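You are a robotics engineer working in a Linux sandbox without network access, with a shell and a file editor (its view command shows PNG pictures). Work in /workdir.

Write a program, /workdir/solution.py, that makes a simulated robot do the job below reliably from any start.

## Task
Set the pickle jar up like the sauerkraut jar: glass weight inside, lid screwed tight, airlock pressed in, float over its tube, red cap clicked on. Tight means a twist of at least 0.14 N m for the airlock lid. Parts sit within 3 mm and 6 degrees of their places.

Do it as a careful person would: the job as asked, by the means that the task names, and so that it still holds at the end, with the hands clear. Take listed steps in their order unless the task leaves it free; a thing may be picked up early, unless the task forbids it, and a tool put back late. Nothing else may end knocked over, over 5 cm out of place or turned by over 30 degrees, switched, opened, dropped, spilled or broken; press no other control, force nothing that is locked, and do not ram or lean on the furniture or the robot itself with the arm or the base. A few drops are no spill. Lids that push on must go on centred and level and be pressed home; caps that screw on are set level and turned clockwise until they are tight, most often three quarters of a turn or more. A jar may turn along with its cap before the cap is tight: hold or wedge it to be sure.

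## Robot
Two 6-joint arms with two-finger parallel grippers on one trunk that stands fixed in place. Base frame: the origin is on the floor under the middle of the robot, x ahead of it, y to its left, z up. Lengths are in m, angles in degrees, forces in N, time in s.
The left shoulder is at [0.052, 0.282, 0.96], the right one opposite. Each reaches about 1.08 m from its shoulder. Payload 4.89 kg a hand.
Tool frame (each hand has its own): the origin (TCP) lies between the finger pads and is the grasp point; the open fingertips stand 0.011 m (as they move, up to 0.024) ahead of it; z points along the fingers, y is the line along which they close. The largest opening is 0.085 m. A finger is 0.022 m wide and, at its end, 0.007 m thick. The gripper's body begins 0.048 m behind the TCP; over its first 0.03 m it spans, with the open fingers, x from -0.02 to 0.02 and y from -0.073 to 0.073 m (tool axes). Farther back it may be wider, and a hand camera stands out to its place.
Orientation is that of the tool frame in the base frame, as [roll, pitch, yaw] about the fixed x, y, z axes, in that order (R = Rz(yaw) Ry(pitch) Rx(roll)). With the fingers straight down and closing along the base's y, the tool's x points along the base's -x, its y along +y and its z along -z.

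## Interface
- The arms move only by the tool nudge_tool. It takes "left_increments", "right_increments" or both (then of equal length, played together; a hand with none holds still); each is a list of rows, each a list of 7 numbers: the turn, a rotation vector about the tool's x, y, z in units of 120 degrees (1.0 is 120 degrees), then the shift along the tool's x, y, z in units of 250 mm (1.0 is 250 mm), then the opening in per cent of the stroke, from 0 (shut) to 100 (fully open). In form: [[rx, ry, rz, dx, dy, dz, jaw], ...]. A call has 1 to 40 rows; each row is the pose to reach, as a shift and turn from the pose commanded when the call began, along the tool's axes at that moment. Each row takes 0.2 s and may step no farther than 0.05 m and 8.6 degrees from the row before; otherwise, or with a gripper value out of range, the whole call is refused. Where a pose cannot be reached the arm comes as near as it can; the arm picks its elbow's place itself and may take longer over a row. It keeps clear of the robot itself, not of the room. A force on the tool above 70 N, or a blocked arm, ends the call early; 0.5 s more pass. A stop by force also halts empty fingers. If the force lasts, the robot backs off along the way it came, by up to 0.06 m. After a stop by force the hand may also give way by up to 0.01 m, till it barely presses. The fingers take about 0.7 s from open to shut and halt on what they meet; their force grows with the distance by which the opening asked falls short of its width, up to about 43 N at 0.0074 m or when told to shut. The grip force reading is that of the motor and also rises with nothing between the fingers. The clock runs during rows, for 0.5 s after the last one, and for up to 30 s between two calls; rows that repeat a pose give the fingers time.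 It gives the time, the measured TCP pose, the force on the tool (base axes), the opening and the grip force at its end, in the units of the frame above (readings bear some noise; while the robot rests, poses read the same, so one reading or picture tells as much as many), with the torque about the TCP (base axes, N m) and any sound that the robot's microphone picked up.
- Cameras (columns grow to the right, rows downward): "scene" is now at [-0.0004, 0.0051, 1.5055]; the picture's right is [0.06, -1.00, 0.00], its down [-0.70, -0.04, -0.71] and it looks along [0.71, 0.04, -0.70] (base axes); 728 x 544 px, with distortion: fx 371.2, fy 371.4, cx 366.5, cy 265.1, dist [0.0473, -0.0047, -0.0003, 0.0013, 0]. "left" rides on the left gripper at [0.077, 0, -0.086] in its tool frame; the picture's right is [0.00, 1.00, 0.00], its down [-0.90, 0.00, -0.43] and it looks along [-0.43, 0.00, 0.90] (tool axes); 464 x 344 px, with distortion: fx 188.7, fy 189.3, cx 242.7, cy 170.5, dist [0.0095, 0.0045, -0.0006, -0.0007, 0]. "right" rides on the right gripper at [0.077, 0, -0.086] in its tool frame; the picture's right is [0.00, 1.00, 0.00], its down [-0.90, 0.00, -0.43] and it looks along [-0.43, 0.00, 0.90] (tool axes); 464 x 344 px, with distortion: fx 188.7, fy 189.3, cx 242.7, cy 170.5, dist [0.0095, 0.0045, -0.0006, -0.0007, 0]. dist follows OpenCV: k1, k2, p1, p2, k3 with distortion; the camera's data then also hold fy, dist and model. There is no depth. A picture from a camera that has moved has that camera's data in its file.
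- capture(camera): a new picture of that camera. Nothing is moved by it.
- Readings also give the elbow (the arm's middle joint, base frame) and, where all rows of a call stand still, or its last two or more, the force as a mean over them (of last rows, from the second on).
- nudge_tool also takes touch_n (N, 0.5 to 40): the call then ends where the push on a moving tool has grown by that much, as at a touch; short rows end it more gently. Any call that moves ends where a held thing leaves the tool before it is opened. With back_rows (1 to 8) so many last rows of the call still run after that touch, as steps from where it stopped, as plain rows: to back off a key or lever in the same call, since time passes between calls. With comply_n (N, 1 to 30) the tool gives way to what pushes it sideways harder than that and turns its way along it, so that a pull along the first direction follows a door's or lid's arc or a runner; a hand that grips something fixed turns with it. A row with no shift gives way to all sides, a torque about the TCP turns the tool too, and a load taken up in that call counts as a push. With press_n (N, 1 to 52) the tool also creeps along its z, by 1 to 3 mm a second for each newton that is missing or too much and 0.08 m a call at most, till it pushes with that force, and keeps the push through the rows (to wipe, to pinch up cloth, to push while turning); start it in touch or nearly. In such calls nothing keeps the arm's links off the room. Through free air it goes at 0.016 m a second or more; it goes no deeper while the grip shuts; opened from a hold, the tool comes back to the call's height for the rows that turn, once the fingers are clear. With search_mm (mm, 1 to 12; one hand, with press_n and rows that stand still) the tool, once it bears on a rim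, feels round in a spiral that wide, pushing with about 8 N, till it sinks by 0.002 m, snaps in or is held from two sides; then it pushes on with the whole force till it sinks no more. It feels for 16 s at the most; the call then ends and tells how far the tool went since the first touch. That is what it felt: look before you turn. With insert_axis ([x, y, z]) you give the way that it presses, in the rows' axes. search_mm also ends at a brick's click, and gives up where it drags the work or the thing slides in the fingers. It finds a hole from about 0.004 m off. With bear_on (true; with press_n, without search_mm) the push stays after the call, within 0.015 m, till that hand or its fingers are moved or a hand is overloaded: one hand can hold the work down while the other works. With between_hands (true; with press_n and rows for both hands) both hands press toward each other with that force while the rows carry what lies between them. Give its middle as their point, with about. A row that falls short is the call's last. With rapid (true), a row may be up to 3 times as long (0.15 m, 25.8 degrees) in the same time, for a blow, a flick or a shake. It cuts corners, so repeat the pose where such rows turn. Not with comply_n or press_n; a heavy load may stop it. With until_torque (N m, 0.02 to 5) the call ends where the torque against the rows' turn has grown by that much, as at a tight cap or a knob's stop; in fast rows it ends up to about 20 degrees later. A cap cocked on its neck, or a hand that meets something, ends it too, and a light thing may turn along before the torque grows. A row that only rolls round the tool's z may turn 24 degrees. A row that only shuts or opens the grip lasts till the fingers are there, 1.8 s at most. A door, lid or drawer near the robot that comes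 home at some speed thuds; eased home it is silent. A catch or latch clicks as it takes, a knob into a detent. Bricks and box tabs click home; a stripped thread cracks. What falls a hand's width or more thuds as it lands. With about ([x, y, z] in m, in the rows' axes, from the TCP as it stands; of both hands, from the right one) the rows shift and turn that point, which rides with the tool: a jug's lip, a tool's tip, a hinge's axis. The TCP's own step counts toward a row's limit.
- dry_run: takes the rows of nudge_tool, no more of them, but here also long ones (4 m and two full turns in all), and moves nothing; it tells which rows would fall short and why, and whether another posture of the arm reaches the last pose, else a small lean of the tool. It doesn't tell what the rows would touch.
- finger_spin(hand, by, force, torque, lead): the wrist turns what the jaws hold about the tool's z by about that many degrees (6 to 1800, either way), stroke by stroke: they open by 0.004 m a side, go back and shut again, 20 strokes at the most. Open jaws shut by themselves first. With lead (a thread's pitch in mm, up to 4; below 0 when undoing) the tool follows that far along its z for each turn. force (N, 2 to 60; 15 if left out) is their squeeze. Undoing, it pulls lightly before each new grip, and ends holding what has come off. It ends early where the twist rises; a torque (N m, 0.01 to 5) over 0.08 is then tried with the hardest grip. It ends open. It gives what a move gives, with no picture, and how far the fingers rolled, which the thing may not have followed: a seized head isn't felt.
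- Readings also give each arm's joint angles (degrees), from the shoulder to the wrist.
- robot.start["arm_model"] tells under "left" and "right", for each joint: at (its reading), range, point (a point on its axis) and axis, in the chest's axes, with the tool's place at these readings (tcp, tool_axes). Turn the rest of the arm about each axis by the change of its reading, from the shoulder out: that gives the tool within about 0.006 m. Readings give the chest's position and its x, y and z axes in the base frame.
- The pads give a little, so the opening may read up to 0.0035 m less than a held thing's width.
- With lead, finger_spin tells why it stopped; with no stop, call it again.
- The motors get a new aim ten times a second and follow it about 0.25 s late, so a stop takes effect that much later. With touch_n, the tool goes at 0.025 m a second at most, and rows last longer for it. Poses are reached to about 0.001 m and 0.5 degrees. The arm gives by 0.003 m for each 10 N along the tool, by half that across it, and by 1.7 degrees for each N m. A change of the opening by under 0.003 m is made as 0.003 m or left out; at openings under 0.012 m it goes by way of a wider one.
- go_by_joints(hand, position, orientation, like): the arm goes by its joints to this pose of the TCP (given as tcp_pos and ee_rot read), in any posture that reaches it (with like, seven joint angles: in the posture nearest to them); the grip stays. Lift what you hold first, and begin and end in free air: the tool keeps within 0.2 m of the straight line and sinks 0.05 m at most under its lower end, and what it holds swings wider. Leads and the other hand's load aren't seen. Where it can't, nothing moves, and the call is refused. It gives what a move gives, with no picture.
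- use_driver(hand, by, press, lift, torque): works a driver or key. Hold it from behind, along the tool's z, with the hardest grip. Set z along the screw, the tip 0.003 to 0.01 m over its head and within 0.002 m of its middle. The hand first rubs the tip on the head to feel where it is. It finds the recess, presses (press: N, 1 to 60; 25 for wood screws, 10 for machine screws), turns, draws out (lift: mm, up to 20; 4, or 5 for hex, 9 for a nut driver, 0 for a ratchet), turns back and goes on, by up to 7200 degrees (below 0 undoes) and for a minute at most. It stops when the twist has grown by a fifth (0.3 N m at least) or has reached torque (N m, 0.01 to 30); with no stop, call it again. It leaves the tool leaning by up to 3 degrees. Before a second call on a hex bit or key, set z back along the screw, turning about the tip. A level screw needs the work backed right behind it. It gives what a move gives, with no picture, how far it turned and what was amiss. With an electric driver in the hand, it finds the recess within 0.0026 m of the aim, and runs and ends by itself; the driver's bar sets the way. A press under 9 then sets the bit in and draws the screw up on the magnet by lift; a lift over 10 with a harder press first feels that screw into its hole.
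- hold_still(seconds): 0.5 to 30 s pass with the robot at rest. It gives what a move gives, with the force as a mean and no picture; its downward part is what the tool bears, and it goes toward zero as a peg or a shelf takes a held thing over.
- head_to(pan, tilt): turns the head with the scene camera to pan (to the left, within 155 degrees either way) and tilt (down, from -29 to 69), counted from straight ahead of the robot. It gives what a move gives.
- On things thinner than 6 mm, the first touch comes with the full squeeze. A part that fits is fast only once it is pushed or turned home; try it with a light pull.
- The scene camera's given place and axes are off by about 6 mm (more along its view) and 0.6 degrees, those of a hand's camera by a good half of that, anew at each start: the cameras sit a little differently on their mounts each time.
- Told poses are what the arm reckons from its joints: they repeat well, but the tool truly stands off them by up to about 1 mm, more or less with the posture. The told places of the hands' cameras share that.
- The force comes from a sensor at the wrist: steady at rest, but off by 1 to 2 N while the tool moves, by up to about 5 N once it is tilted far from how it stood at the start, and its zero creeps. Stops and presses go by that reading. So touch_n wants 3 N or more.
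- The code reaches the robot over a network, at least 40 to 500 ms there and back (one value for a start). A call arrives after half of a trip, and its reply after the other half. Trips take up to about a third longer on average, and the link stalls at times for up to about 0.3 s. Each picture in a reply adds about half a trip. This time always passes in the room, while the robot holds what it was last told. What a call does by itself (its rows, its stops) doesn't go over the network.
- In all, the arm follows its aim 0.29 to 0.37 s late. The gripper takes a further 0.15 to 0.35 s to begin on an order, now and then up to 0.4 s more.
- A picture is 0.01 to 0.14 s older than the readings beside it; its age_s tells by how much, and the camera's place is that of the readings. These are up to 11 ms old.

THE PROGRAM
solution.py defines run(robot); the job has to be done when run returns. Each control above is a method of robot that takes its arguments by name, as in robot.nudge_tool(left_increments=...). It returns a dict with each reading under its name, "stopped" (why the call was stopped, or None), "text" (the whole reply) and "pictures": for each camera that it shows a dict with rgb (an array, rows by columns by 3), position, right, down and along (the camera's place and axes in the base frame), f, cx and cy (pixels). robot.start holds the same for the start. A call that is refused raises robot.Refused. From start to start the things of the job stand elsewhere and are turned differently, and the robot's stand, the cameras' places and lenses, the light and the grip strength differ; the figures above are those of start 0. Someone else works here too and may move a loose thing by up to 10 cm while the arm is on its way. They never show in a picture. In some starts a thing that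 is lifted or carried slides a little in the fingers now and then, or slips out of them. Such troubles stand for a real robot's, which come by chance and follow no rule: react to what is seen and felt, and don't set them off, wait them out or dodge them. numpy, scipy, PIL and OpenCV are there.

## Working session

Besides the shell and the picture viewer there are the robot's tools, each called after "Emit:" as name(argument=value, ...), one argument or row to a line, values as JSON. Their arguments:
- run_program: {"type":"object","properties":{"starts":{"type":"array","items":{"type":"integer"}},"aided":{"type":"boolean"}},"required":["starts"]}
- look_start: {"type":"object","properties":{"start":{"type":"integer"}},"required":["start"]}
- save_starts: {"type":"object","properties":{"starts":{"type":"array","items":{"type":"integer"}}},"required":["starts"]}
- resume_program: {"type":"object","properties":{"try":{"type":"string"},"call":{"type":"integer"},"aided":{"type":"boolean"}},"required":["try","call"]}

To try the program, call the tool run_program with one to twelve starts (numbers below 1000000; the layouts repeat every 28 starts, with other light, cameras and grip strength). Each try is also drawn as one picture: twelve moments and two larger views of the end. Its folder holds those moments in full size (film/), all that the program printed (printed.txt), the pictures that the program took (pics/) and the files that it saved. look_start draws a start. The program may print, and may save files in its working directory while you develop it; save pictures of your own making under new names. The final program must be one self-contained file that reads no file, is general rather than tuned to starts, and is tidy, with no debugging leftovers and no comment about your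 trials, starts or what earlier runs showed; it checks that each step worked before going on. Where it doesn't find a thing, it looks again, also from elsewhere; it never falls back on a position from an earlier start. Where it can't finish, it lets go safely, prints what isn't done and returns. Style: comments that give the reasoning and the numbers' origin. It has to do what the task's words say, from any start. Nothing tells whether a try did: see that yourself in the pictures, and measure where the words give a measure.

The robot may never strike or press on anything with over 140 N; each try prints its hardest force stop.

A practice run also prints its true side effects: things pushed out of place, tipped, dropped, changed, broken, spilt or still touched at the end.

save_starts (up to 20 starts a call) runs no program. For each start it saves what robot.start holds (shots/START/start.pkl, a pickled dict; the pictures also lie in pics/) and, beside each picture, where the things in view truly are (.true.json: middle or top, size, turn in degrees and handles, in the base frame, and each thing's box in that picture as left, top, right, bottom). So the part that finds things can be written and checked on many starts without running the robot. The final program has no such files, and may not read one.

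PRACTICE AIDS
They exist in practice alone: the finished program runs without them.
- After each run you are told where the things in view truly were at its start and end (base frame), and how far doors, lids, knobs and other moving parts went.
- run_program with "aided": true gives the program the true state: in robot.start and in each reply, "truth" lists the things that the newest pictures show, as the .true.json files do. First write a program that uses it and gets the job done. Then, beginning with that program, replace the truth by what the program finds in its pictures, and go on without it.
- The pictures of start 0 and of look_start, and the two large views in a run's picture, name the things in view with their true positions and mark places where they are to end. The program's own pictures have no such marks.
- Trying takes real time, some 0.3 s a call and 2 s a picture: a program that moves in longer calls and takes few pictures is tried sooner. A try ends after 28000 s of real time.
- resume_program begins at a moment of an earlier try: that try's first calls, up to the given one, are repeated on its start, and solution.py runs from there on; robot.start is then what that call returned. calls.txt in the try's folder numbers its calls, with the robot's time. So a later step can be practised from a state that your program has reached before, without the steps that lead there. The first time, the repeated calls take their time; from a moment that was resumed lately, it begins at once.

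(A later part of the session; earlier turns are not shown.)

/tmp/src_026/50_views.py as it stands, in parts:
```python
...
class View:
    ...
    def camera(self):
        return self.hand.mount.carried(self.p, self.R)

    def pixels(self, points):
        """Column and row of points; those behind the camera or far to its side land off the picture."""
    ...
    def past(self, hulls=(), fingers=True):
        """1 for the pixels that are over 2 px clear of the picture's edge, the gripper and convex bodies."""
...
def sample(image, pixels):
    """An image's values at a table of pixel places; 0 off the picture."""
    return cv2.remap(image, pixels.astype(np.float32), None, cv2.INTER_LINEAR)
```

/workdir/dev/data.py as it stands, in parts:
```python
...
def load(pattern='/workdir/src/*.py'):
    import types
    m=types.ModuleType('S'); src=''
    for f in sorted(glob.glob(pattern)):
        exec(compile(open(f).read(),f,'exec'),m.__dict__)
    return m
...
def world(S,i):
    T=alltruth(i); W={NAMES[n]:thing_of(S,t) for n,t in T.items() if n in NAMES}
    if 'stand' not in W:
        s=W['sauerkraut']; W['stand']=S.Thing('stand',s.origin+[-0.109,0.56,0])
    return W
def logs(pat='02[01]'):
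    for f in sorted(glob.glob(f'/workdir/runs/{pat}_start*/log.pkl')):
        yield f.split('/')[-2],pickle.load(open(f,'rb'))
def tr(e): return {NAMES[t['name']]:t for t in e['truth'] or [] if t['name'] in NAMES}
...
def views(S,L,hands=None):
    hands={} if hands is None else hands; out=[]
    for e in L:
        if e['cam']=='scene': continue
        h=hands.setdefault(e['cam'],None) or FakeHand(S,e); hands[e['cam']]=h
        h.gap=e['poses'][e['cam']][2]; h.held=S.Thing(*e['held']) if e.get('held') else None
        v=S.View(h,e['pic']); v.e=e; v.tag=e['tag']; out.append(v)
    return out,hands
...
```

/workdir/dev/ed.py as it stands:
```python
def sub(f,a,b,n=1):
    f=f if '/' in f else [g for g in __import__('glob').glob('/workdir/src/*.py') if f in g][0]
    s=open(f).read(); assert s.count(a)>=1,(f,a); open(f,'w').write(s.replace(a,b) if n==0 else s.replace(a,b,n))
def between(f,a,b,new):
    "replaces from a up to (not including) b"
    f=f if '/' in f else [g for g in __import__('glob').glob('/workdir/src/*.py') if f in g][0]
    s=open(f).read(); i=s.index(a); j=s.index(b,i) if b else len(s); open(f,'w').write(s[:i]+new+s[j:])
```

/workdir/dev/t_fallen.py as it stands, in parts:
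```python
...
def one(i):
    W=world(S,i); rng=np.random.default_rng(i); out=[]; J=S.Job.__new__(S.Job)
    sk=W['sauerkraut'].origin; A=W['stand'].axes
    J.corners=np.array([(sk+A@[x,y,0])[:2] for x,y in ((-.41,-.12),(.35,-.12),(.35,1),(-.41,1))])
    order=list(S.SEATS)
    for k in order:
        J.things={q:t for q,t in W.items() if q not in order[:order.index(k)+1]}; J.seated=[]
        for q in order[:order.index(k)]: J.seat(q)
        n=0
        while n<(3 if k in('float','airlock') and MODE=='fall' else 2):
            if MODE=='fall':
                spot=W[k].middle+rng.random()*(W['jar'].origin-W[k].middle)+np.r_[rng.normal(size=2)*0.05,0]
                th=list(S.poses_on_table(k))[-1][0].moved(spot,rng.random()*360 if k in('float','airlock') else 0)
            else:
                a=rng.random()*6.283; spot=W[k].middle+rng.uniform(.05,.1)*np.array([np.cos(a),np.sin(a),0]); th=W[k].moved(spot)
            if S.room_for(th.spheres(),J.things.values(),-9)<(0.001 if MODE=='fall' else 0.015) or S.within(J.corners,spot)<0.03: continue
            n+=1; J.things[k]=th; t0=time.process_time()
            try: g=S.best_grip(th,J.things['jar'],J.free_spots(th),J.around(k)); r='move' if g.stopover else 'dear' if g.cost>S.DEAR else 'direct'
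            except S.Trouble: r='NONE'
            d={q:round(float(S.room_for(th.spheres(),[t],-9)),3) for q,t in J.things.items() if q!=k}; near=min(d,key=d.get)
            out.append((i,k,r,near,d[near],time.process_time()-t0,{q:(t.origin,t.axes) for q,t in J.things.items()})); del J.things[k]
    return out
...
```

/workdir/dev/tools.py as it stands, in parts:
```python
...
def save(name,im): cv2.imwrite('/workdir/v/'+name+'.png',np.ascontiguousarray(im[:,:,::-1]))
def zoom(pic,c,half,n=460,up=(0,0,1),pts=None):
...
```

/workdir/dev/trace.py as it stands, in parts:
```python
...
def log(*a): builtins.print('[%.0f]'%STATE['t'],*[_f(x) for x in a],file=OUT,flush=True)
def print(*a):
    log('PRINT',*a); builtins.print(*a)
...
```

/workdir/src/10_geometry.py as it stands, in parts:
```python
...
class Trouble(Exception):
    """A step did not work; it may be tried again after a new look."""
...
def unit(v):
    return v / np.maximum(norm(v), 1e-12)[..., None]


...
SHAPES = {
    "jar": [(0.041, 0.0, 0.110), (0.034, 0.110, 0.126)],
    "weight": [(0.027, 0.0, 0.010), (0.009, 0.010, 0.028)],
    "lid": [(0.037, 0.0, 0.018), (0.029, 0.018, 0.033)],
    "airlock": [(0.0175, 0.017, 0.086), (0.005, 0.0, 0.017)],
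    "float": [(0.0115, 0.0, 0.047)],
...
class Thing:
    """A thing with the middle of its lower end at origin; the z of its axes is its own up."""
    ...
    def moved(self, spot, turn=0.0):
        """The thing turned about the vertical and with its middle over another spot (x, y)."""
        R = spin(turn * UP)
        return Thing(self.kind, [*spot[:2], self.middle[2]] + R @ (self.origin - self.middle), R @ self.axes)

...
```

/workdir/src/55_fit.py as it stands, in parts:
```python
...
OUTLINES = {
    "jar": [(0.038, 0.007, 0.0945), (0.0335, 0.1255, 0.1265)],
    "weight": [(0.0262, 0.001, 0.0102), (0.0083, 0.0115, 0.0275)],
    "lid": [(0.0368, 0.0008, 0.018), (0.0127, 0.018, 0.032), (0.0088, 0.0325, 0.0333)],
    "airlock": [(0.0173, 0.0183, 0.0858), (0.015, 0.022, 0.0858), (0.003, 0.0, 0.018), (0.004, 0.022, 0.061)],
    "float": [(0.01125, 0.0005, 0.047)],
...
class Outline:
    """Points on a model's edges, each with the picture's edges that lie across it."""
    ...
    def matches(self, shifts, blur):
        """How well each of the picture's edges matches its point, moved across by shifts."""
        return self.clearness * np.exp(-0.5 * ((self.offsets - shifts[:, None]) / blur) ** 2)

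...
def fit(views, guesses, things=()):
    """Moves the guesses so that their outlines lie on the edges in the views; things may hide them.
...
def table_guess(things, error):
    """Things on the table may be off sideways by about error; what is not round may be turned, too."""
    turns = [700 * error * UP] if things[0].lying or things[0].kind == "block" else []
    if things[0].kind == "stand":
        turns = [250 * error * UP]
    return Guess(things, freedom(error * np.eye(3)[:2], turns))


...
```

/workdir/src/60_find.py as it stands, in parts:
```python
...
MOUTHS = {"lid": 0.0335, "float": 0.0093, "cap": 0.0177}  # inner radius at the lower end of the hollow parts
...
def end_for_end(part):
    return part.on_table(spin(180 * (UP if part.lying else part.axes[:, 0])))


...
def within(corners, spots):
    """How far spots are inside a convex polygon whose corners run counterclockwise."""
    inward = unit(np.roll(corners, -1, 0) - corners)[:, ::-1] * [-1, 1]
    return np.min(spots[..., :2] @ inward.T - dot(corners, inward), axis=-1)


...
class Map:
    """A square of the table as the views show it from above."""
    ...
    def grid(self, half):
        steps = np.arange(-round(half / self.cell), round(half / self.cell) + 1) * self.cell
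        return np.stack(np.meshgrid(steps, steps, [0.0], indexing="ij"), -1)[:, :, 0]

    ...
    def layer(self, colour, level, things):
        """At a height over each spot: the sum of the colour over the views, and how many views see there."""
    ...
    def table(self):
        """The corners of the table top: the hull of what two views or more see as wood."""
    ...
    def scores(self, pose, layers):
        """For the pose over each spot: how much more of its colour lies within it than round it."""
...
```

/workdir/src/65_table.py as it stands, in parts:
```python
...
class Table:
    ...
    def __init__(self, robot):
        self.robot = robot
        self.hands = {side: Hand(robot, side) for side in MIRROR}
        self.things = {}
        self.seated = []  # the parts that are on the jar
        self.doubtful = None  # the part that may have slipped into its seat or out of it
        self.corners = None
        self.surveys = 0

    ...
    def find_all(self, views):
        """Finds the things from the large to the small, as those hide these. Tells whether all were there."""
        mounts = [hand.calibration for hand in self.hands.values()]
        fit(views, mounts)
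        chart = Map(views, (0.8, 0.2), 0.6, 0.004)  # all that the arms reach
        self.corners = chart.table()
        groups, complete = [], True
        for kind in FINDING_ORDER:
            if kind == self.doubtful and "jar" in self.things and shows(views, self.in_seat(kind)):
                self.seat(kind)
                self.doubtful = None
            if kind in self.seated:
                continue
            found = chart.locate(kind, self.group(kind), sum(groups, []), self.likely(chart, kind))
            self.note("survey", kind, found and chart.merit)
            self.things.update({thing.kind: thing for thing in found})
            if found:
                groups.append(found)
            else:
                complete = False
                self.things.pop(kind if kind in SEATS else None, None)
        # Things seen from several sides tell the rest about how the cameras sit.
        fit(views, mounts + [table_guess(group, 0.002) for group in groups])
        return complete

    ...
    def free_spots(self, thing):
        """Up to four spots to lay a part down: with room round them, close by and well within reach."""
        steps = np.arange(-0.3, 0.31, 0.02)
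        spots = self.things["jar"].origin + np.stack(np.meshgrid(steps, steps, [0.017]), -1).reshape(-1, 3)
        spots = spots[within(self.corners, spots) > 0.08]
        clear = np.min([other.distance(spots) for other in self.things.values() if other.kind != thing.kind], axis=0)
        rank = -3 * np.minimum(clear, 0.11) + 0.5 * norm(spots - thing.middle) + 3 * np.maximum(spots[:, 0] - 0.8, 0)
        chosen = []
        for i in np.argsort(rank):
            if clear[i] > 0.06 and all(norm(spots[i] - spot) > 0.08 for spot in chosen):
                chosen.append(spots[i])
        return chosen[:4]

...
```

Emit:
run_program(
  starts=[82,83,84,85,86,87],
  aided=true,
)

```text
start 82: the program ran to its end; ended at 415 s after 191 calls; force stops 0; side effects: none; picture: runs/028_start82/film.png
truly, at the start (base frame, m): pickle jar middle [0.74, 0.141, 0.803], turned 133.0 degrees; glass weight middle [0.635, 0.281, 0.754], turned 137.0 degrees; airlock float middle [0.891, 0.026, 0.763], turned 62.0 degrees; airlock lid middle [0.966, 0.231, 0.757], turned 72.0 degrees; airlock middle [0.62, -0.037, 0.757], turned -105.0 degrees; airlock cap middle [0.794, 0.291, 0.746], turned 57.0 degrees
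truly, at the end (base frame, m): pickle jar middle [0.74, 0.141, 0.803], turned 133.0 degrees; glass weight middle [0.635, 0.281, 0.754], turned 137.0 degrees; airlock float middle [0.662, 0.06, 0.751], turned -143.0 degrees; airlock lid middle [0.67, 0.345, 0.757], turned -104.0 degrees; airlock middle [0.62, -0.037, 0.757], turned -105.0 degrees; airlock cap middle [0.679, 0.422, 0.761], turned 170.0 degrees; drying block middle [0.79, 0.0, 0.754], turned -90.0 degrees; sauerkraut jar middle [0.99, 0.02, 0.849], turned -90.0 degrees
truly, parts that move: gift tray right inner wall turns from 90 (shut) to 0 (open) degrees: 0 at the start, 0 to 0 on the way, 0 at the end

start 83: the program ran to its end; ended at 456 s after 202 calls; force stops 0; side effects: none; picture: runs/028_start83/film.png
truly, at the start (base frame, m): pickle jar middle [0.897, 0.095, 0.803], turned 99.0 degrees; glass weight middle [0.874, 0.235, 0.754], turned 49.0 degrees; airlock float middle [0.674, -0.05, 0.763], turned 90.0 degrees; airlock lid middle [0.759, 0.195, 0.757], turned -133.0 degrees; airlock middle [0.73, -0.079, 0.757], turned -105.0 degrees; airlock cap middle [0.691, 0.066, 0.746], turned 166.0 degrees; drying block middle [0.84, -0.05, 0.754], turned -90.0 degrees
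truly, at the end (base frame, m): pickle jar middle [0.897, 0.095, 0.803], turned 99.0 degrees; glass weight middle [0.874, 0.235, 0.754], turned 49.0 degrees; airlock float middle [0.778, 0.057, 0.751], turned -47.0 degrees; airlock lid middle [0.76, 0.126, 0.757], turned -117.0 degrees; airlock middle [0.73, -0.079, 0.757], turned -105.0 degrees; airlock cap middle [0.709, 0.338, 0.761], turned 160.0 degrees; chew tower leaflet middle [0.931, 0.53, 0.873], turned 90.0 degrees

start 84: the program ran to its end; ended at 377 s after 180 calls; force stops 0; side effects: pickle float on the floor; picture: runs/028_start84/film.png
truly, at the start (base frame, m): pickle jar middle [0.798, 0.128, 0.803], turned -58.0 degrees; glass weight middle [0.663, 0.282, 0.754], turned 21.0 degrees; airlock float middle [0.866, -0.086, 0.763], turned 7.0 degrees; airlock lid middle [0.678, 0.143, 0.757], turned 109.0 degrees; airlock middle [0.64, -0.026, 0.757], turned 10.0 degrees; airlock cap middle [0.627, -0.116, 0.746], turned -49.0 degrees; drying block middle [0.79, -0.05, 0.754], turned -90.0 degrees; chew tower leaflet middle [0.881, 0.53, 0.873], turned 90.0 degrees
truly, at the end (base frame, m): 
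truly, parts that move: gift tray right inner wall turns from 90 (shut) to 0 (open) degrees: 0 at the start, 0 to 0 on the way, 0 at the end; gift tray right wall top turns from 90 (shut) to 0 (open) degrees: 0 at the start, 0 to 0 on the way, 0 at the end; gift tray right front ear turns from 90 (shut) to 0 (open) degrees: 0 at the start, 0 to 0 on the way, 0 at the end

start 85: the program ran to its end; ended at 335 s after 173 calls; force stops 0; side effects: none; picture: runs/028_start85/film.png
truly, at the start (base frame, m): pickle jar middle [0.858, -0.04, 0.803], turned 81.0 degrees; glass weight middle [0.996, 0.107, 0.754], turned 117.0 degrees; airlock float middle [0.672, -0.115, 0.763], turned 108.0 degrees; airlock lid middle [0.776, 0.088, 0.757], turned 7.0 degrees; airlock middle [0.689, -0.205, 0.757], turned -31.0 degrees; airlock cap middle [0.737, -0.103, 0.746], turned -32.0 degrees
truly, at the end (base frame, m): pickle jar middle [0.858, -0.04, 0.803], turned 81.0 degrees; glass weight middle [0.996, 0.107, 0.754], turned 117.0 degrees; airlock float middle [0.716, 0.001, 0.751], turned 110.0 degrees; airlock lid middle [0.735, 0.082, 0.757], turned 86.0 degrees; airlock middle [0.689, -0.205, 0.757], turned -31.0 degrees; airlock cap middle [0.719, 0.22, 0.761], turned -180.0 degrees; chew tower leaflet middle [0.931, 0.43, 0.873], turned 90.0 degrees

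start 86: the program ran to its end; ended at 344 s after 183 calls; force stops 0; side effects: none; picture: runs/028_start86/film.png
truly, at the start (base frame, m): pickle jar middle [0.887, 0.11, 0.803], turned 103.0 degrees; glass weight middle [1.001, 0.18, 0.754], turned -166.0 degrees; airlock float middle [0.901, 0.202, 0.763], turned 113.0 degrees; airlock lid middle [0.791, 0.231, 0.757], turned -127.0 degrees; airlock middle [0.773, -0.02, 0.757], turned 79.0 degrees; airlock cap middle [0.726, 0.079, 0.746], turned -23.0 degrees; drying block middle [0.84, 0.0, 0.754], turned -90.0 degrees
truly, at the end (base frame, m):

start 87: the program ran to its end; ended at 397 s after 177 calls; force stops 0; side effects: none; picture: runs/028_start87/film.png
truly, at the start (base frame, m): pickle jar middle [0.815, 0.112, 0.803], turned 119.0 degrees; glass weight middle [0.893, 0.16, 0.754], turned 124.0 degrees; airlock float middle [0.939, 0.068, 0.763], turned -54.0 degrees; airlock lid middle [0.723, 0.27, 0.757], turned -17.0 degrees; airlock middle [0.842, 0.225, 0.757], turned -79.0 degrees; airlock cap middle [0.759, 0.004, 0.746], turned 143.0 degrees
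truly, at the end (base frame, m): pickle jar middle [0.815, 0.112, 0.803], turned 119.0 degrees; glass weight middle [0.893, 0.16, 0.754], turned 124.0 degrees; airlock float middle [0.721, 0.075, 0.751], turned 120.0 degrees; airlock lid middle [0.655, 0.304, 0.757], turned -118.0 degrees; airlock middle [0.842, 0.225, 0.757], turned -79.0 degrees; airlock cap middle [0.715, 0.411, 0.761], turned 30.0 degrees; drying block middle [0.84, 0.0, 0.754], turned -90.0 degrees; sauerkraut jar middle [1.04, 0.02, 0.849], turned -90.0 degrees
```

```bash
cd /workdir && for r in runs/028_*; do echo == $r; grep -h "TIPPED\|TROUBLE\|AXES\|gripped\|CRASH\|EVENT" $r/out.txt | cut -c1-160 | tr '\n' '|'; echo; done; cat > /tmp/a.py <<'E'
import sys; sys.path.insert(0,'/workdir/dev')
from data import *
S=load(); ims=[]
for k,half in (('float',0.04),('cap',0.035)):
  for name,L in logs('028'):
    tp=[e for e in L if 'tipped '+k in e['tag']]
    if tp: print(name,k,'laid',S.Thing(k,*tp[0]['things'][k]).middle,[tr(e)[k]['centre'][:2] for e in L if e['tag'].endswith(' '+k) and 'at' not in e['tag'].split() and k in tr(e)])
    E=[e for e in L if 'end '+k in e['tag'] and k in tr(e)]
    ims+=[zoom(e['pic'],tr(e)[k]['centre'],half,n=150) for e in E]+[np.zeros((150,150,3),np.uint8)]*(6-len(E))
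save('a',grid(ims,12))
E
python3 /tmp/a.py
```

```text
== runs/028_start82
[103] gripped float right tilt 36 w 0.023|[126] TIPPED float 89|[206] gripped cap left tilt 36 w 0.041|[227] TIPPED cap 90|[299] gripped lid left tilt -48 w 0.074|[323] TIPPED lid 180|[414] AXES (lid (0 -1.225e-16 -1)) (float (-0.6549 0.7557 -1.108e-07)) (cap (0.1589 0.9873 8.861e-10))|
== runs/028_start83
[104] gripped float right tilt -54 w 0.023|[122] TIPPED float 89|[183] gripped cap left tilt 42 w 0.041|[201] TIPPED cap 90|[268] gripped lid left tilt 36 w 0.074|[288] TIPPED lid 180|[455] AXES (lid (0 -1.225e-16 -1)) (cap (0.3382 0.9411 2.22e-16))|
== runs/028_start84
[98] gripped float right tilt -54 w 0.023|[114] EVENT heard: thud|[115] TIPPED float 90|[144] gripped cap right tilt -48 w 0.041|[164] TIPPED cap 90|[203] gripped lid left tilt 36 w 0.074|[224] TIPPED lid None|[376] AXES (lid (0 -1.225e-16 -1)) (cap (-0.9337 -0.358 -2.418e-08))|
== runs/028_start85
[96] gripped float right tilt -48 w 0.023|[115] TIPPED float 89|[154] gripped cap left tilt 42 w 0.041|[174] TIPPED cap 90|[233] gripped lid left tilt 36 w 0.074|[251] TIPPED lid 180|[335] AXES (lid (0 -1.225e-16 -1)) (float (-0.9359 -0.3523 -7.093e-09)) (cap (0.0125 -0.9999 2.392e-08))|
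== runs/028_start86
[89] gripped float left tilt 42 w 0.023|[109] TIPPED float 89|[169] gripped cap left tilt 42 w 0.041|[186] TIPPED cap 90|[243] gripped lid left tilt 36 w 0.074|[261] TIPPED lid None|[344] AXES (lid (0 -1.225e-16 -1)) (float (0.7445 -0.6676 -1.112e-07)) (cap (0.156 0.9878 -7.23e-20))|
== runs/028_start87
[107] gripped float right tilt -48 w 0.023|[132] TIPPED float 89|[179] gripped cap left tilt 42 w 0.041|[202] TIPPED cap 90|[276] gripped lid left tilt -54 w 0.074|[295] TIPPED lid 180|[396] AXES (lid (0 -1.225e-16 -1)) (float (-0.8508 -0.5255 -7.163e-09)) (cap (0.5248 -0.8513 -4.634e-18))|
028_start82 float laid [0.6605 0.0615 0.7515] [[0.662, 0.06], [0.662, 0.06], [0.662, 0.06], [0.662, 0.06], [0.662, 0.06], [0.662, 0.06], [0.662, 0.06]]
028_start83 float laid [0.7759 0.056  0.7515] [[0.778, 0.057], [0.778, 0.057], [0.778, 0.057], [0.778, 0.057], [0.778, 0.057]]
028_start84 float laid [ 0.8585 -0.1536  0.7515] [[0.822, -0.071], [0.823, -0.073], [0.823, -0.073], [0.823, -0.073]]
028_start85 float laid [0.7177 0.0005 0.7515] [[0.716, 0.001], [0.716, 0.001], [0.716, 0.001], [0.716, 0.001]]
028_start86 float laid [0.7072 0.17   0.7515] [[0.705, 0.172], [0.705, 0.172], [0.705, 0.172], [0.705, 0.172], [0.705, 0.172], [0.705, 0.172], [0.705, 0.172]]
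028_start87 float laid [0.7163 0.0727 0.7515] [[0.721, 0.075], [0.721, 0.075], [0.721, 0.075], [0.721, 0.075]]
028_start82 cap laid [0.6806 0.4216 0.7605] [[0.679, 0.422], [0.679, 0.422], [0.679, 0.422], [0.679, 0.422], [0.679, 0.422], [0.679, 0.422], [0.679, 0.422]]
028_start83 cap laid [0.7162 0.3352 0.7605] [[0.709, 0.338], [0.709, 0.338], [0.709, 0.338], [0.709, 0.338], [0.709, 0.338], [0.709, 0.338], [0.709, 0.338]]
028_start84 cap laid [0.7582 0.2468 0.7605] [[0.758, 0.246], [0.758, 0.246], [0.758, 0.246]]
028_start85 cap laid [0.7169 0.2199 0.7605] [[0.719, 0.22], [0.719, 0.22], [0.719, 0.22], [0.719, 0.22], [0.719, 0.22], [0.719, 0.22], [0.719, 0.22]]
028_start86 cap laid [0.7079 0.3501 0.7605] [[0.707, 0.35], [0.707, 0.35], [0.707, 0.35], [0.707, 0.35], [0.707, 0.35], [0.707, 0.35], [0.707, 0.35]]
028_start87 cap laid [0.7149 0.4116 0.7605] [[0.715, 0.411], [0.715, 0.411], [0.715, 0.411], [0.715, 0.411], [0.715, 0.411], [0.715, 0.411], [0.715, 0.411]]
```

View /workdir/v/a.png

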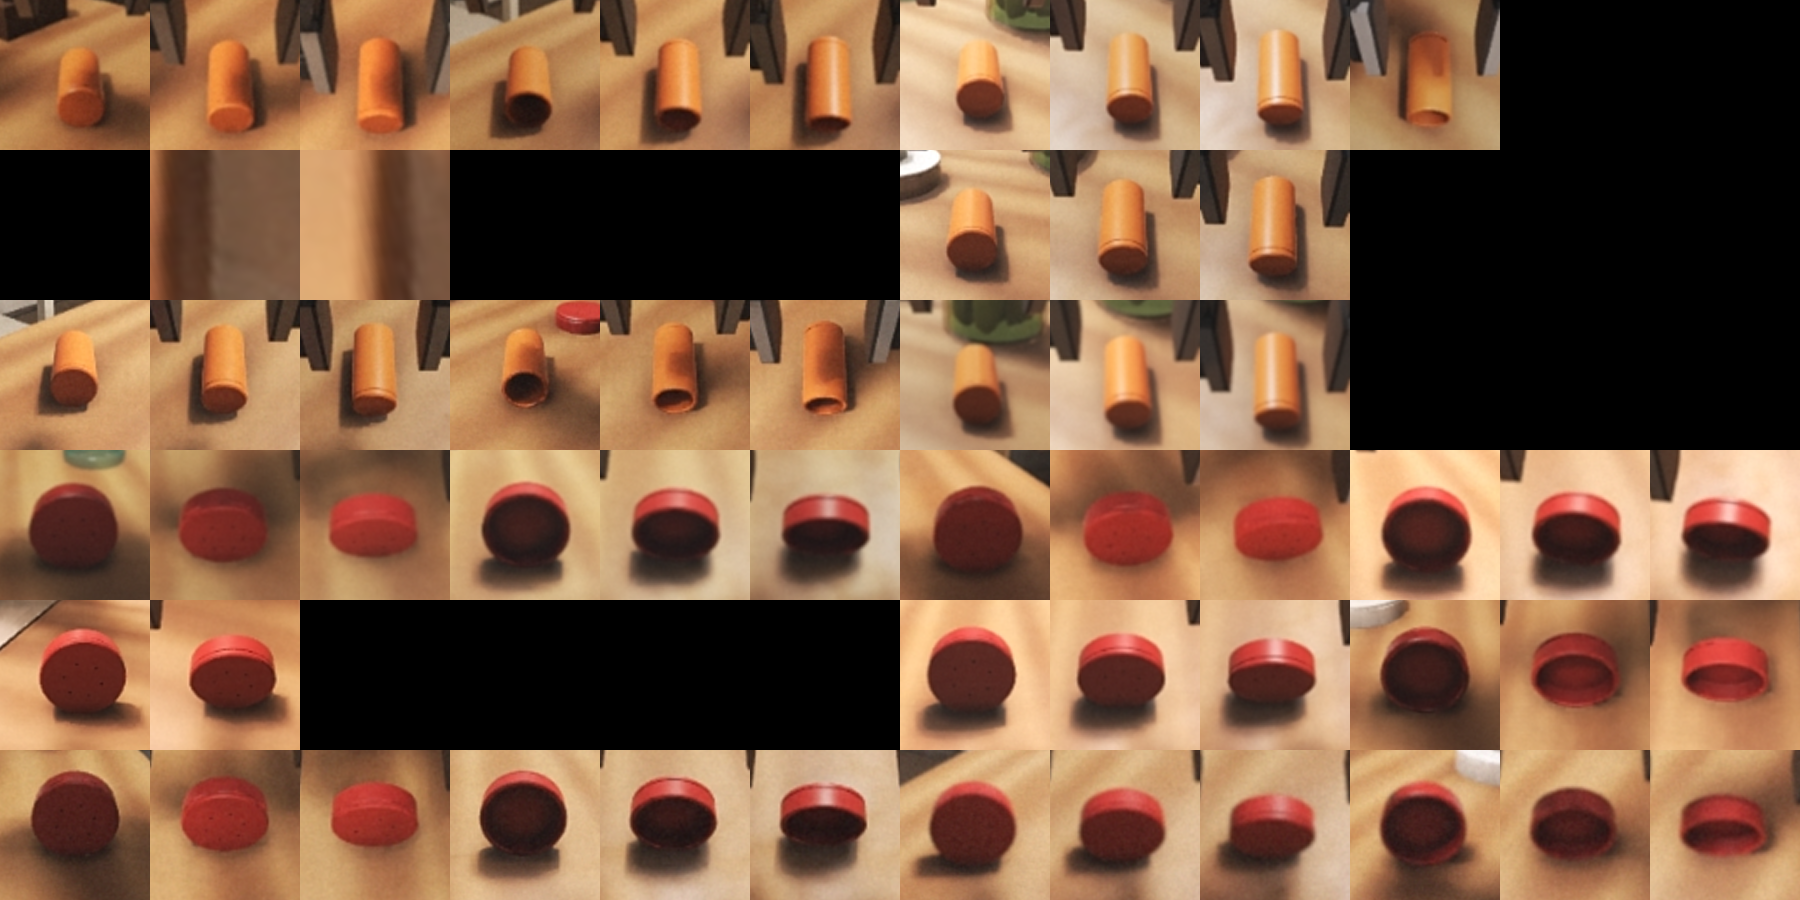

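```bash
cd /workdir && cat > dev/t_table.py <<'E'
import sys; sys.path.insert(0,'/workdir/dev')
from data import *
S=load(); ims=[]; out=[]
for name,L in logs(sys.argv[1]):
    V,H=views(S,L[:6])
    for h in H.values(): h.mount=S.Thing('camera',*[e for e in L[6:]+L if e['cam']==h.side][0]['mount'])
    ch=S.Map(V,(0.8,0.2),0.6,0.004); C=ch.table(); W=world(S,int(name.split('start')[1])%28); sk=W['sauerkraut'].origin; A=W['stand'].axes
    true=np.array([(sk+A@[x,y,0])[:2] for x,y in ((-.41,-.12),(.35,-.12),(.35,1),(-.41,1))])
    near=(ch.spots[...,0]<1.05)&(ch.spots[...,1]<0.7); est=S.within(C,ch.spots); tru=S.within(true,ch.spots)
    over=-tru[near&(est>0)].min(); under=tru[near&(est<0)].max(); out.append('%s %.0f/%.0f'%(name[-2:],over*1e3,under*1e3))
    if over>0.03 or under>0.05:
        a,s=ch.layer('wood',0.0,[]); im=np.dstack([a/np.maximum(s,.1)*255,a/6*255,s/6*120]).clip(0,255).astype(np.uint8)
        im[abs(est)<0.003]=(0,255,255); im[abs(tru)<0.002]=(255,255,255); im=im[::-1,::-1].copy(); cv2.putText(im,name[-2:],(5,20),0,.7,(0,255,0),2); ims.append(im)
print(' '.join(out))
if ims: save('a',grid(ims[:12],4))
E
python3 dev/t_table.py '02[678]'
```

```text
57 6/122 58 6/118 59 6/126 60 16/64 61 16/68 62 12/68 63 6/270 64 8/160 66 12/76 67 40/126 68 6/110 69 8/164 70 130/144 71 10/158 72 8/180 73 4/172 74 12/76 75 10/270 76 8/168 77 12/64 78 12/76 79 8/294 80 6/86 81 16/68 82 116/168 83 14/130 84 146/172 85 6/114 86 6/118 87 6/126
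```

View /workdir/v/a.png

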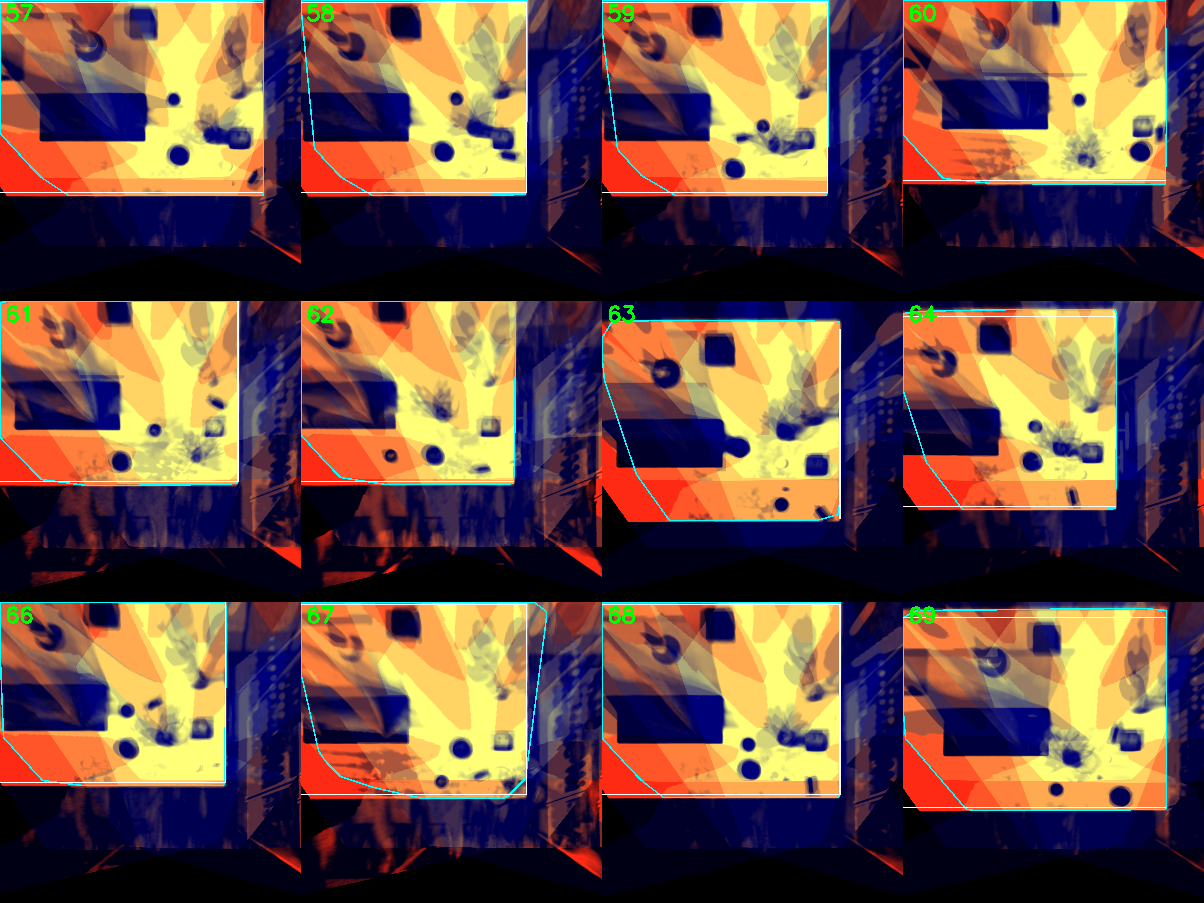

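```bash
cd /workdir && python3 - <<'E'
import sys; sys.path.insert(0,'dev')
from ed import *
between('find','''    def table(self):''','''    def scores(''','''    def table(self):
        """The corners of the table top: the hull of the largest patch that two views or more see as wood."""
        amount, seen = self.layer("wood", 0.0, [])
        wood = cv2.morphologyEx((amount > 0.5 * seen + 0.6).astype(np.uint8), cv2.MORPH_OPEN, np.ones((7, 7)))
        if not wood.any():
            raise Trouble("the table can't be seen")
        patches = cv2.connectedComponents(wood)[1]
        largest = patches == np.argmax(np.bincount(patches[wood > 0]))
        return cv2.convexHull(self.spots[largest][:, :2].astype(np.float32))[:, 0]

''')
E
sed -i 's/if over>0.03 or under>0.05/if over>0.025/; s/near=(ch.spots\[...,0\]<1.05)&(ch.spots\[...,1\]<0.7)/near=(ch.spots[...,0]<1.05)\&(ch.spots[...,1]<0.45)/' dev/t_table.py
sed -i "s/    for h in H.values(): h.mount=.*/    for h in H.values(): h.mount=S.Thing('camera',*[e for e in L[6:]+L if e['cam']==h.side][0]['mount']) if 'mount' in L[0] else h.mount/" dev/t_table.py; rm v/a.png; python3 dev/t_table.py '02[2345678]'; ls v/a.png
```

```text
28 4/2 29 14/6 30 14/-6 31 6/0 32 16/-2 33 8/2 34 8/-0 35 6/10 36 8/-2 37 34/75 38 12/-4 39 14/44 40 14/-2 41 4/2 42 4/-2 43 6/4 44 8/0 45 4/28 46 16/-2 47 6/0 48 8/74 49 12/2 50 16/-4 51 4/2 52 14/6 53 8/-2 54 4/0 55 6/14 56 4/2 65 28/67 57 6/26 58 6/0 59 6/0 60 16/-2 61 16/-2 62 12/-2 63 6/14 64 8/-2 66 12/0 67 14/32 68 6/-2 69 8/-2 70 8/-2 71 10/4 72 8/-4 73 4/248 74 12/-2 75 10/0 76 8/-2 77 12/-2 78 12/-4 79 8/-2 80 6/-2 81 16/-2 82 8/24 83 14/-2 84 4/20 85 6/30 86 6/-4 87 6/-2
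v/a.png
```

```bash
cd /workdir && sed -i 's/if over>0.025/if over>0.025 or under>0.04/' dev/t_table.py; python3 dev/t_table.py '02[23457]' >/dev/null
```

```text
(no output)
```

View /workdir/v/a.png

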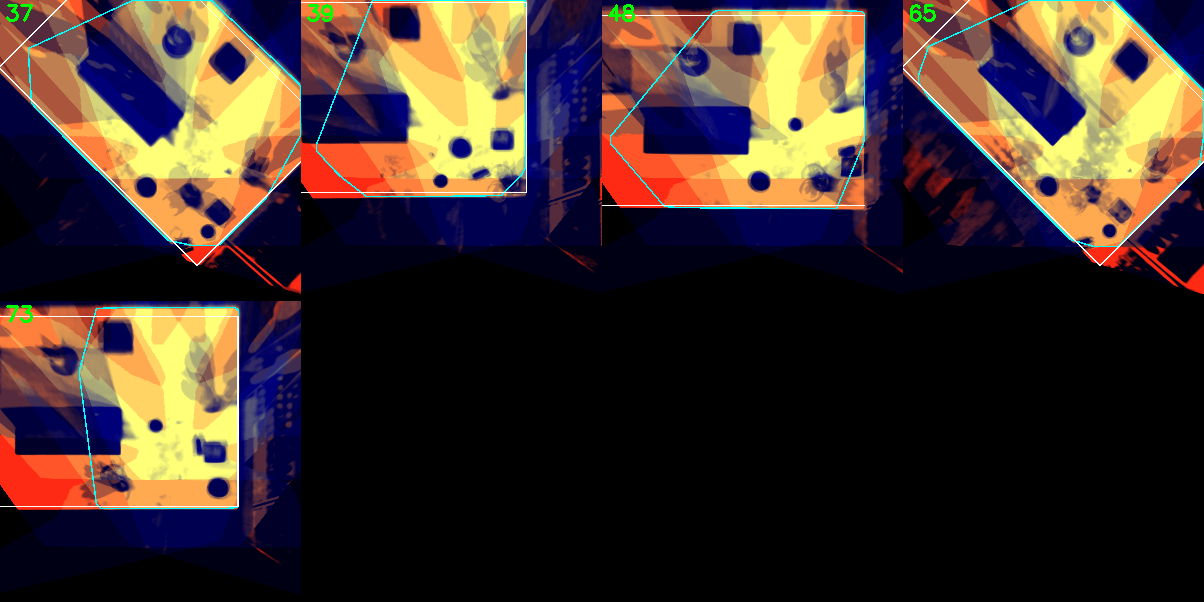

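```bash
cd /workdir && python3 - <<'E'
import sys; sys.path.insert(0,'dev')
from ed import *
between('find','''    def table(self):''','''    def scores(''','''    def table(self):
        """The corners of what may be table top and of what surely is.

        Those are the hulls of all that two views or more see as wood, and of its largest patch.
        """
        amount, seen = self.layer("wood", 0.0, [])
        wood = cv2.morphologyEx((amount > 0.5 * seen + 0.6).astype(np.uint8), cv2.MORPH_OPEN, np.ones((7, 7)))
        if not wood.any():
            raise Trouble("the table can't be seen")
        patches = cv2.connectedComponents(wood)[1]
        largest = patches == np.argmax(np.bincount(patches[wood > 0]))
        return [cv2.convexHull(self.spots[mask][:, :2].astype(np.float32))[:, 0] for mask in (wood > 0, largest)]

''')
sub('table','self.corners = chart.table()','self.corners, self.sure_corners = chart.table()')
sub('table','        self.corners = None\n','        self.corners = self.sure_corners = None  # of the table top\n')
sub('table','within(self.corners, spots) > 0.08','within(self.sure_corners, spots) > 0.08')
sub('dev/data.py','J.corners=np','J.corners=J.sure_corners=np'); sub('dev/t_fallen.py','J.corners=np','J.corners=J.sure_corners=np')
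E
cat > dev/t_mouth.py <<'E'
import sys; sys.path.insert(0,'/workdir/dev')
from data import *
S=load()
def cases():
    for name,L in logs('02[678]'):
        laid={}
        for e in L:
            w=e['tag'].split()
            if len(w)<3 or e['held']: continue
            k=w[-1]; T=tr(e)
            if k not in S.MOUTHS or k not in T or not 0.74<T[k]['centre'][2]<0.78: continue
            t=T[k]; c=np.array(t['centre'])
            if w[1]=='tipped': laid[k]=S.Thing(k,*e['things'][k])
            if t['tilt']<10 or t['tilt']>170:
                th=S.Thing(k,[c[0],c[1],0.74]); th=S.end_for_end(th) if t['tilt']>90 else th
            elif k in laid: th=laid[k].moved(c)
            else: continue
            v=views(S,[e])[0][0]; v.hand.mount=S.Thing('camera',*e['mount'])
            g=S.table_guess([th],0.002); S.fit([v],[g]); yield name,v,th,e
if __name__=='__main__':
    R={}
    for name,v,th,e in cases():
        eye=v.camera.origin; t=np.radians(np.arange(0,361,10))[:,None]; top=S.SHAPES[th.kind][0][2]
        for lab,end,sg in (('open',th.origin,1),('closed',th.origin+top*th.axis,-1)):
            cos=-sg*S.unit(eye-end)@th.axis
            if cos<0.35: continue
            row=[]
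            for dr in (-.001,-.0005,0,.0005,.001):
                ring=end+(S.MOUTHS[th.kind]+dr)*(np.cos(t)*th.axes[:,0]+np.sin(t)*th.axes[:,1])
                o=S.Outline(v,ring[:-1],ring[1:],v.past(),3); row.append(o.weights@o.matches(0*o.weights,0.5).max(1)/max(o.weights.sum(),1))
            R.setdefault((th.kind,lab,'ly' if th.lying else 'st'),[]).append((cos,*row))
    for k in sorted(R):
        A=np.array(R[k]); print(k,len(A),'mean',A[:,1:].mean(0).round(2),'min',A[:,1:].min(0).round(2),'max',A[:,1:].max(0).round(2))
E
python3 dev/t_mouth.py
```

```text
('cap', 'closed', 'ly') 18 mean [0.01 0.02 0.03 0.08 0.17] min [0.   0.   0.   0.01 0.06] max [0.04 0.06 0.11 0.22 0.41]
('cap', 'closed', 'st') 20 mean [0.   0.   0.01 0.02 0.04] min [0. 0. 0. 0. 0.] max [0.04 0.02 0.05 0.11 0.19]
('cap', 'open', 'ly') 15 mean [0.06 0.07 0.11 0.17 0.26] min [0.02 0.03 0.01 0.01 0.02] max [0.15 0.17 0.34 0.49 0.63]
('cap', 'open', 'st') 3 mean [0.07 0.16 0.27 0.36 0.25] min [0.03 0.13 0.21 0.31 0.14] max [0.12 0.21 0.31 0.45 0.43]
('float', 'closed', 'ly') 18 mean [0.01 0.03 0.06 0.15 0.33] min [0.   0.   0.   0.01 0.1 ] max [0.06 0.14 0.3  0.46 0.62]
('float', 'closed', 'st') 24 mean [0.   0.01 0.04 0.1  0.23] min [0.   0.   0.   0.01 0.03] max [0.04 0.12 0.26 0.48 0.67]
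('float', 'open', 'ly') 7 mean [0.17 0.21 0.3  0.39 0.5 ] min [0.07 0.04 0.06 0.2  0.37] max [0.3  0.34 0.45 0.51 0.65]
('float', 'open', 'st') 8 mean [0.31 0.42 0.51 0.46 0.29] min [0.2  0.27 0.23 0.27 0.2 ] max [0.39 0.51 0.68 0.57 0.39]
('lid', 'closed', 'st') 30 mean [0.03 0.02 0.02 0.01 0.01] min [0. 0. 0. 0. 0.] max [0.07 0.09 0.08 0.08 0.06]
('lid', 'open', 'st') 37 mean [0.09 0.11 0.16 0.32 0.4 ] min [0.   0.   0.   0.1  0.08] max [0.25 0.3  0.49 0.7  0.78]
```

```bash
cd /workdir && cat > /tmp/a.py <<'E'
import sys; sys.path.insert(0,'/workdir/dev'); sys.argv=['x']
from t_mouth import *
R={}; ims=[]
for name,v,th,e in cases():
    eye=v.camera.origin; top=S.SHAPES[th.kind][0][2]; Ro=S.OUTLINES[th.kind][0][0]
    for lab,end,sg in (('open',th.origin,1),('closed',th.origin+top*th.axis,-1)):
        d=S.unit(eye-end); cos=-sg*d@th.axis
        if cos<0.35: continue
        u=S.unit(np.cross(th.axis,d)); w=np.cross(u,th.axis)  # w towards the camera
        g=np.linspace(-1.25,1.25,51); P=end+Ro*(g[None,:,None]*u+g[:,None,None]*w)
        im=S.sample(v.rgb,v.pixels(P)); R.setdefault((th.kind,'ly' if th.lying else 'st',lab),[]).append((name,cos,im))
pickle.dump(R,open('/tmp/M.pkl','wb'))
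for k in sorted(R):
    row=[cv2.resize((255*(x[2]/255)**.6).astype(np.uint8),None,fx=2,fy=2) for x in R[k][::max(1,len(R[k])//15)][:15]]; ims+=row+[np.zeros((102,102,3),np.uint8)]*(15-len(row))
save('a',grid(ims,15)); print(sorted(R))
E
python3 /tmp/a.py
```

```text
[('cap', 'ly', 'closed'), ('cap', 'ly', 'open'), ('cap', 'st', 'closed'), ('cap', 'st', 'open'), ('float', 'ly', 'closed'), ('float', 'ly', 'open'), ('float', 'st', 'closed'), ('float', 'st', 'open'), ('lid', 'st', 'closed'), ('lid', 'st', 'open')]
```

View /workdir/v/a.png

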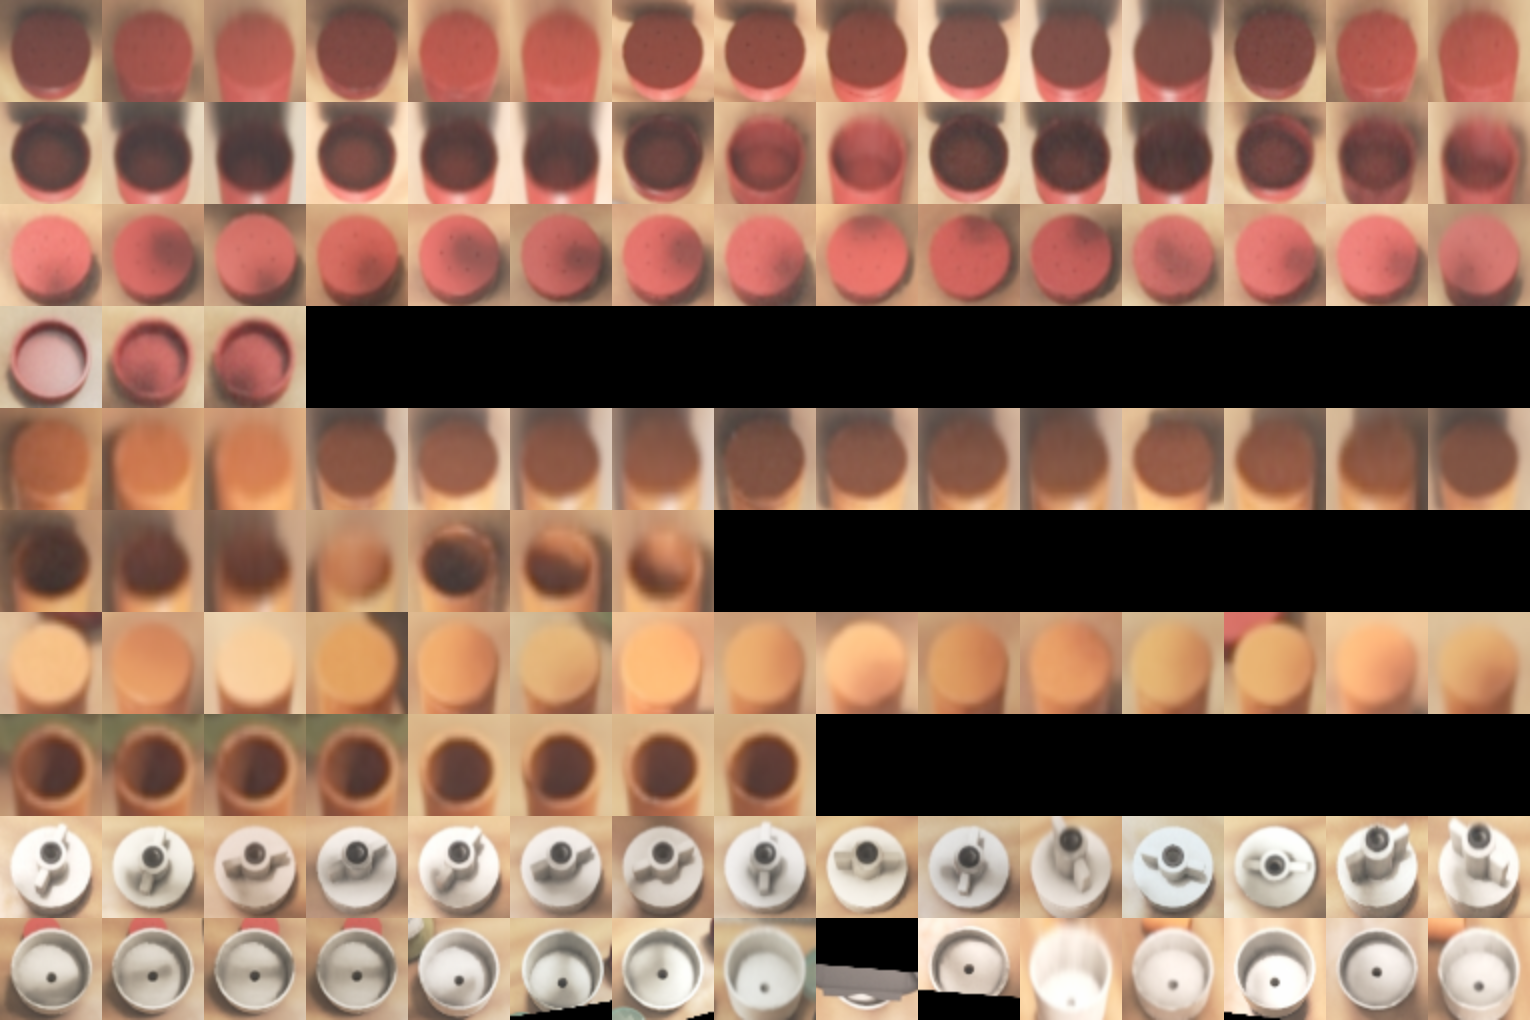

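```bash
cd /workdir && cat > /tmp/a.py <<'E'
import pickle,numpy as np
R=pickle.load(open('/tmp/M.pkl','rb')); g=np.linspace(-1.25,1.25,51); X,Y=np.meshgrid(g,g); r=np.hypot(X,Y)
def res(L,m,deg):
    A=np.stack([X[m]**i*Y[m]**j for i in range(deg+1) for j in range(deg+1-i)],-1); y=L[m]
    return np.std(y-A@np.linalg.lstsq(A,y,rcond=None)[0])
for k in sorted(R):
    if k[0]=='lid': continue
    F=[]
    for name,cos,im in R[k]:
        L=np.log(im[...,0]+8)
        F.append((cos,res(L,r<0.8,0),res(L,r<0.8,1),res(L,r<0.85,1),res(L,r<0.8,2),res(L,r<0.85,2),res(L,r<0.85,3)))
    F=np.array(F)
    for lo,hi in ((0.35,0.6),(0.6,1.1)):
        G=F[(F[:,0]>lo)&(F[:,0]<=hi)]
        if len(G): print(k,lo,len(G),' '.join('%.3f-%.3f'%(a,b) for a,b in zip(G[:,1:].min(0),G[:,1:].max(0))))
E
python3 /tmp/a.py
```

```text
('cap', 'ly', 'closed') 0.35 5 0.053-0.085 0.019-0.027 0.020-0.030 0.014-0.018 0.015-0.025 0.012-0.018
('cap', 'ly', 'closed') 0.6 13 0.050-0.081 0.021-0.030 0.024-0.036 0.014-0.023 0.014-0.028 0.013-0.022
('cap', 'ly', 'open') 0.35 5 0.103-0.279 0.101-0.117 0.109-0.123 0.057-0.080 0.066-0.091 0.037-0.061
('cap', 'ly', 'open') 0.6 10 0.138-0.184 0.105-0.143 0.111-0.148 0.065-0.112 0.078-0.123 0.056-0.079
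('cap', 'st', 'closed') 0.35 4 0.158-0.210 0.054-0.079 0.057-0.082 0.023-0.049 0.026-0.052 0.021-0.031
('cap', 'st', 'closed') 0.6 16 0.108-0.233 0.061-0.127 0.065-0.132 0.033-0.076 0.035-0.079 0.023-0.046
('cap', 'st', 'open') 0.6 3 0.295-0.370 0.262-0.290 0.268-0.291 0.135-0.141 0.147-0.156 0.109-0.126
('float', 'ly', 'closed') 0.35 7 0.033-0.115 0.009-0.035 0.011-0.050 0.008-0.026 0.010-0.035 0.008-0.023
('float', 'ly', 'closed') 0.6 11 0.063-0.089 0.021-0.040 0.023-0.044 0.014-0.025 0.018-0.036 0.011-0.021
('float', 'ly', 'open') 0.35 5 0.103-0.428 0.068-0.135 0.073-0.148 0.024-0.112 0.030-0.136 0.021-0.079
('float', 'ly', 'open') 0.6 2 0.152-0.367 0.127-0.180 0.164-0.223 0.058-0.080 0.082-0.103 0.069-0.076
('float', 'st', 'closed') 0.35 2 0.041-0.089 0.020-0.050 0.023-0.053 0.015-0.023 0.018-0.024 0.011-0.015
('float', 'st', 'closed') 0.6 22 0.001-0.091 0.001-0.040 0.001-0.044 0.001-0.018 0.001-0.020 0.001-0.012
('float', 'st', 'open') 0.6 8 0.284-0.373 0.203-0.273 0.256-0.315 0.092-0.120 0.112-0.131 0.078-0.105
```

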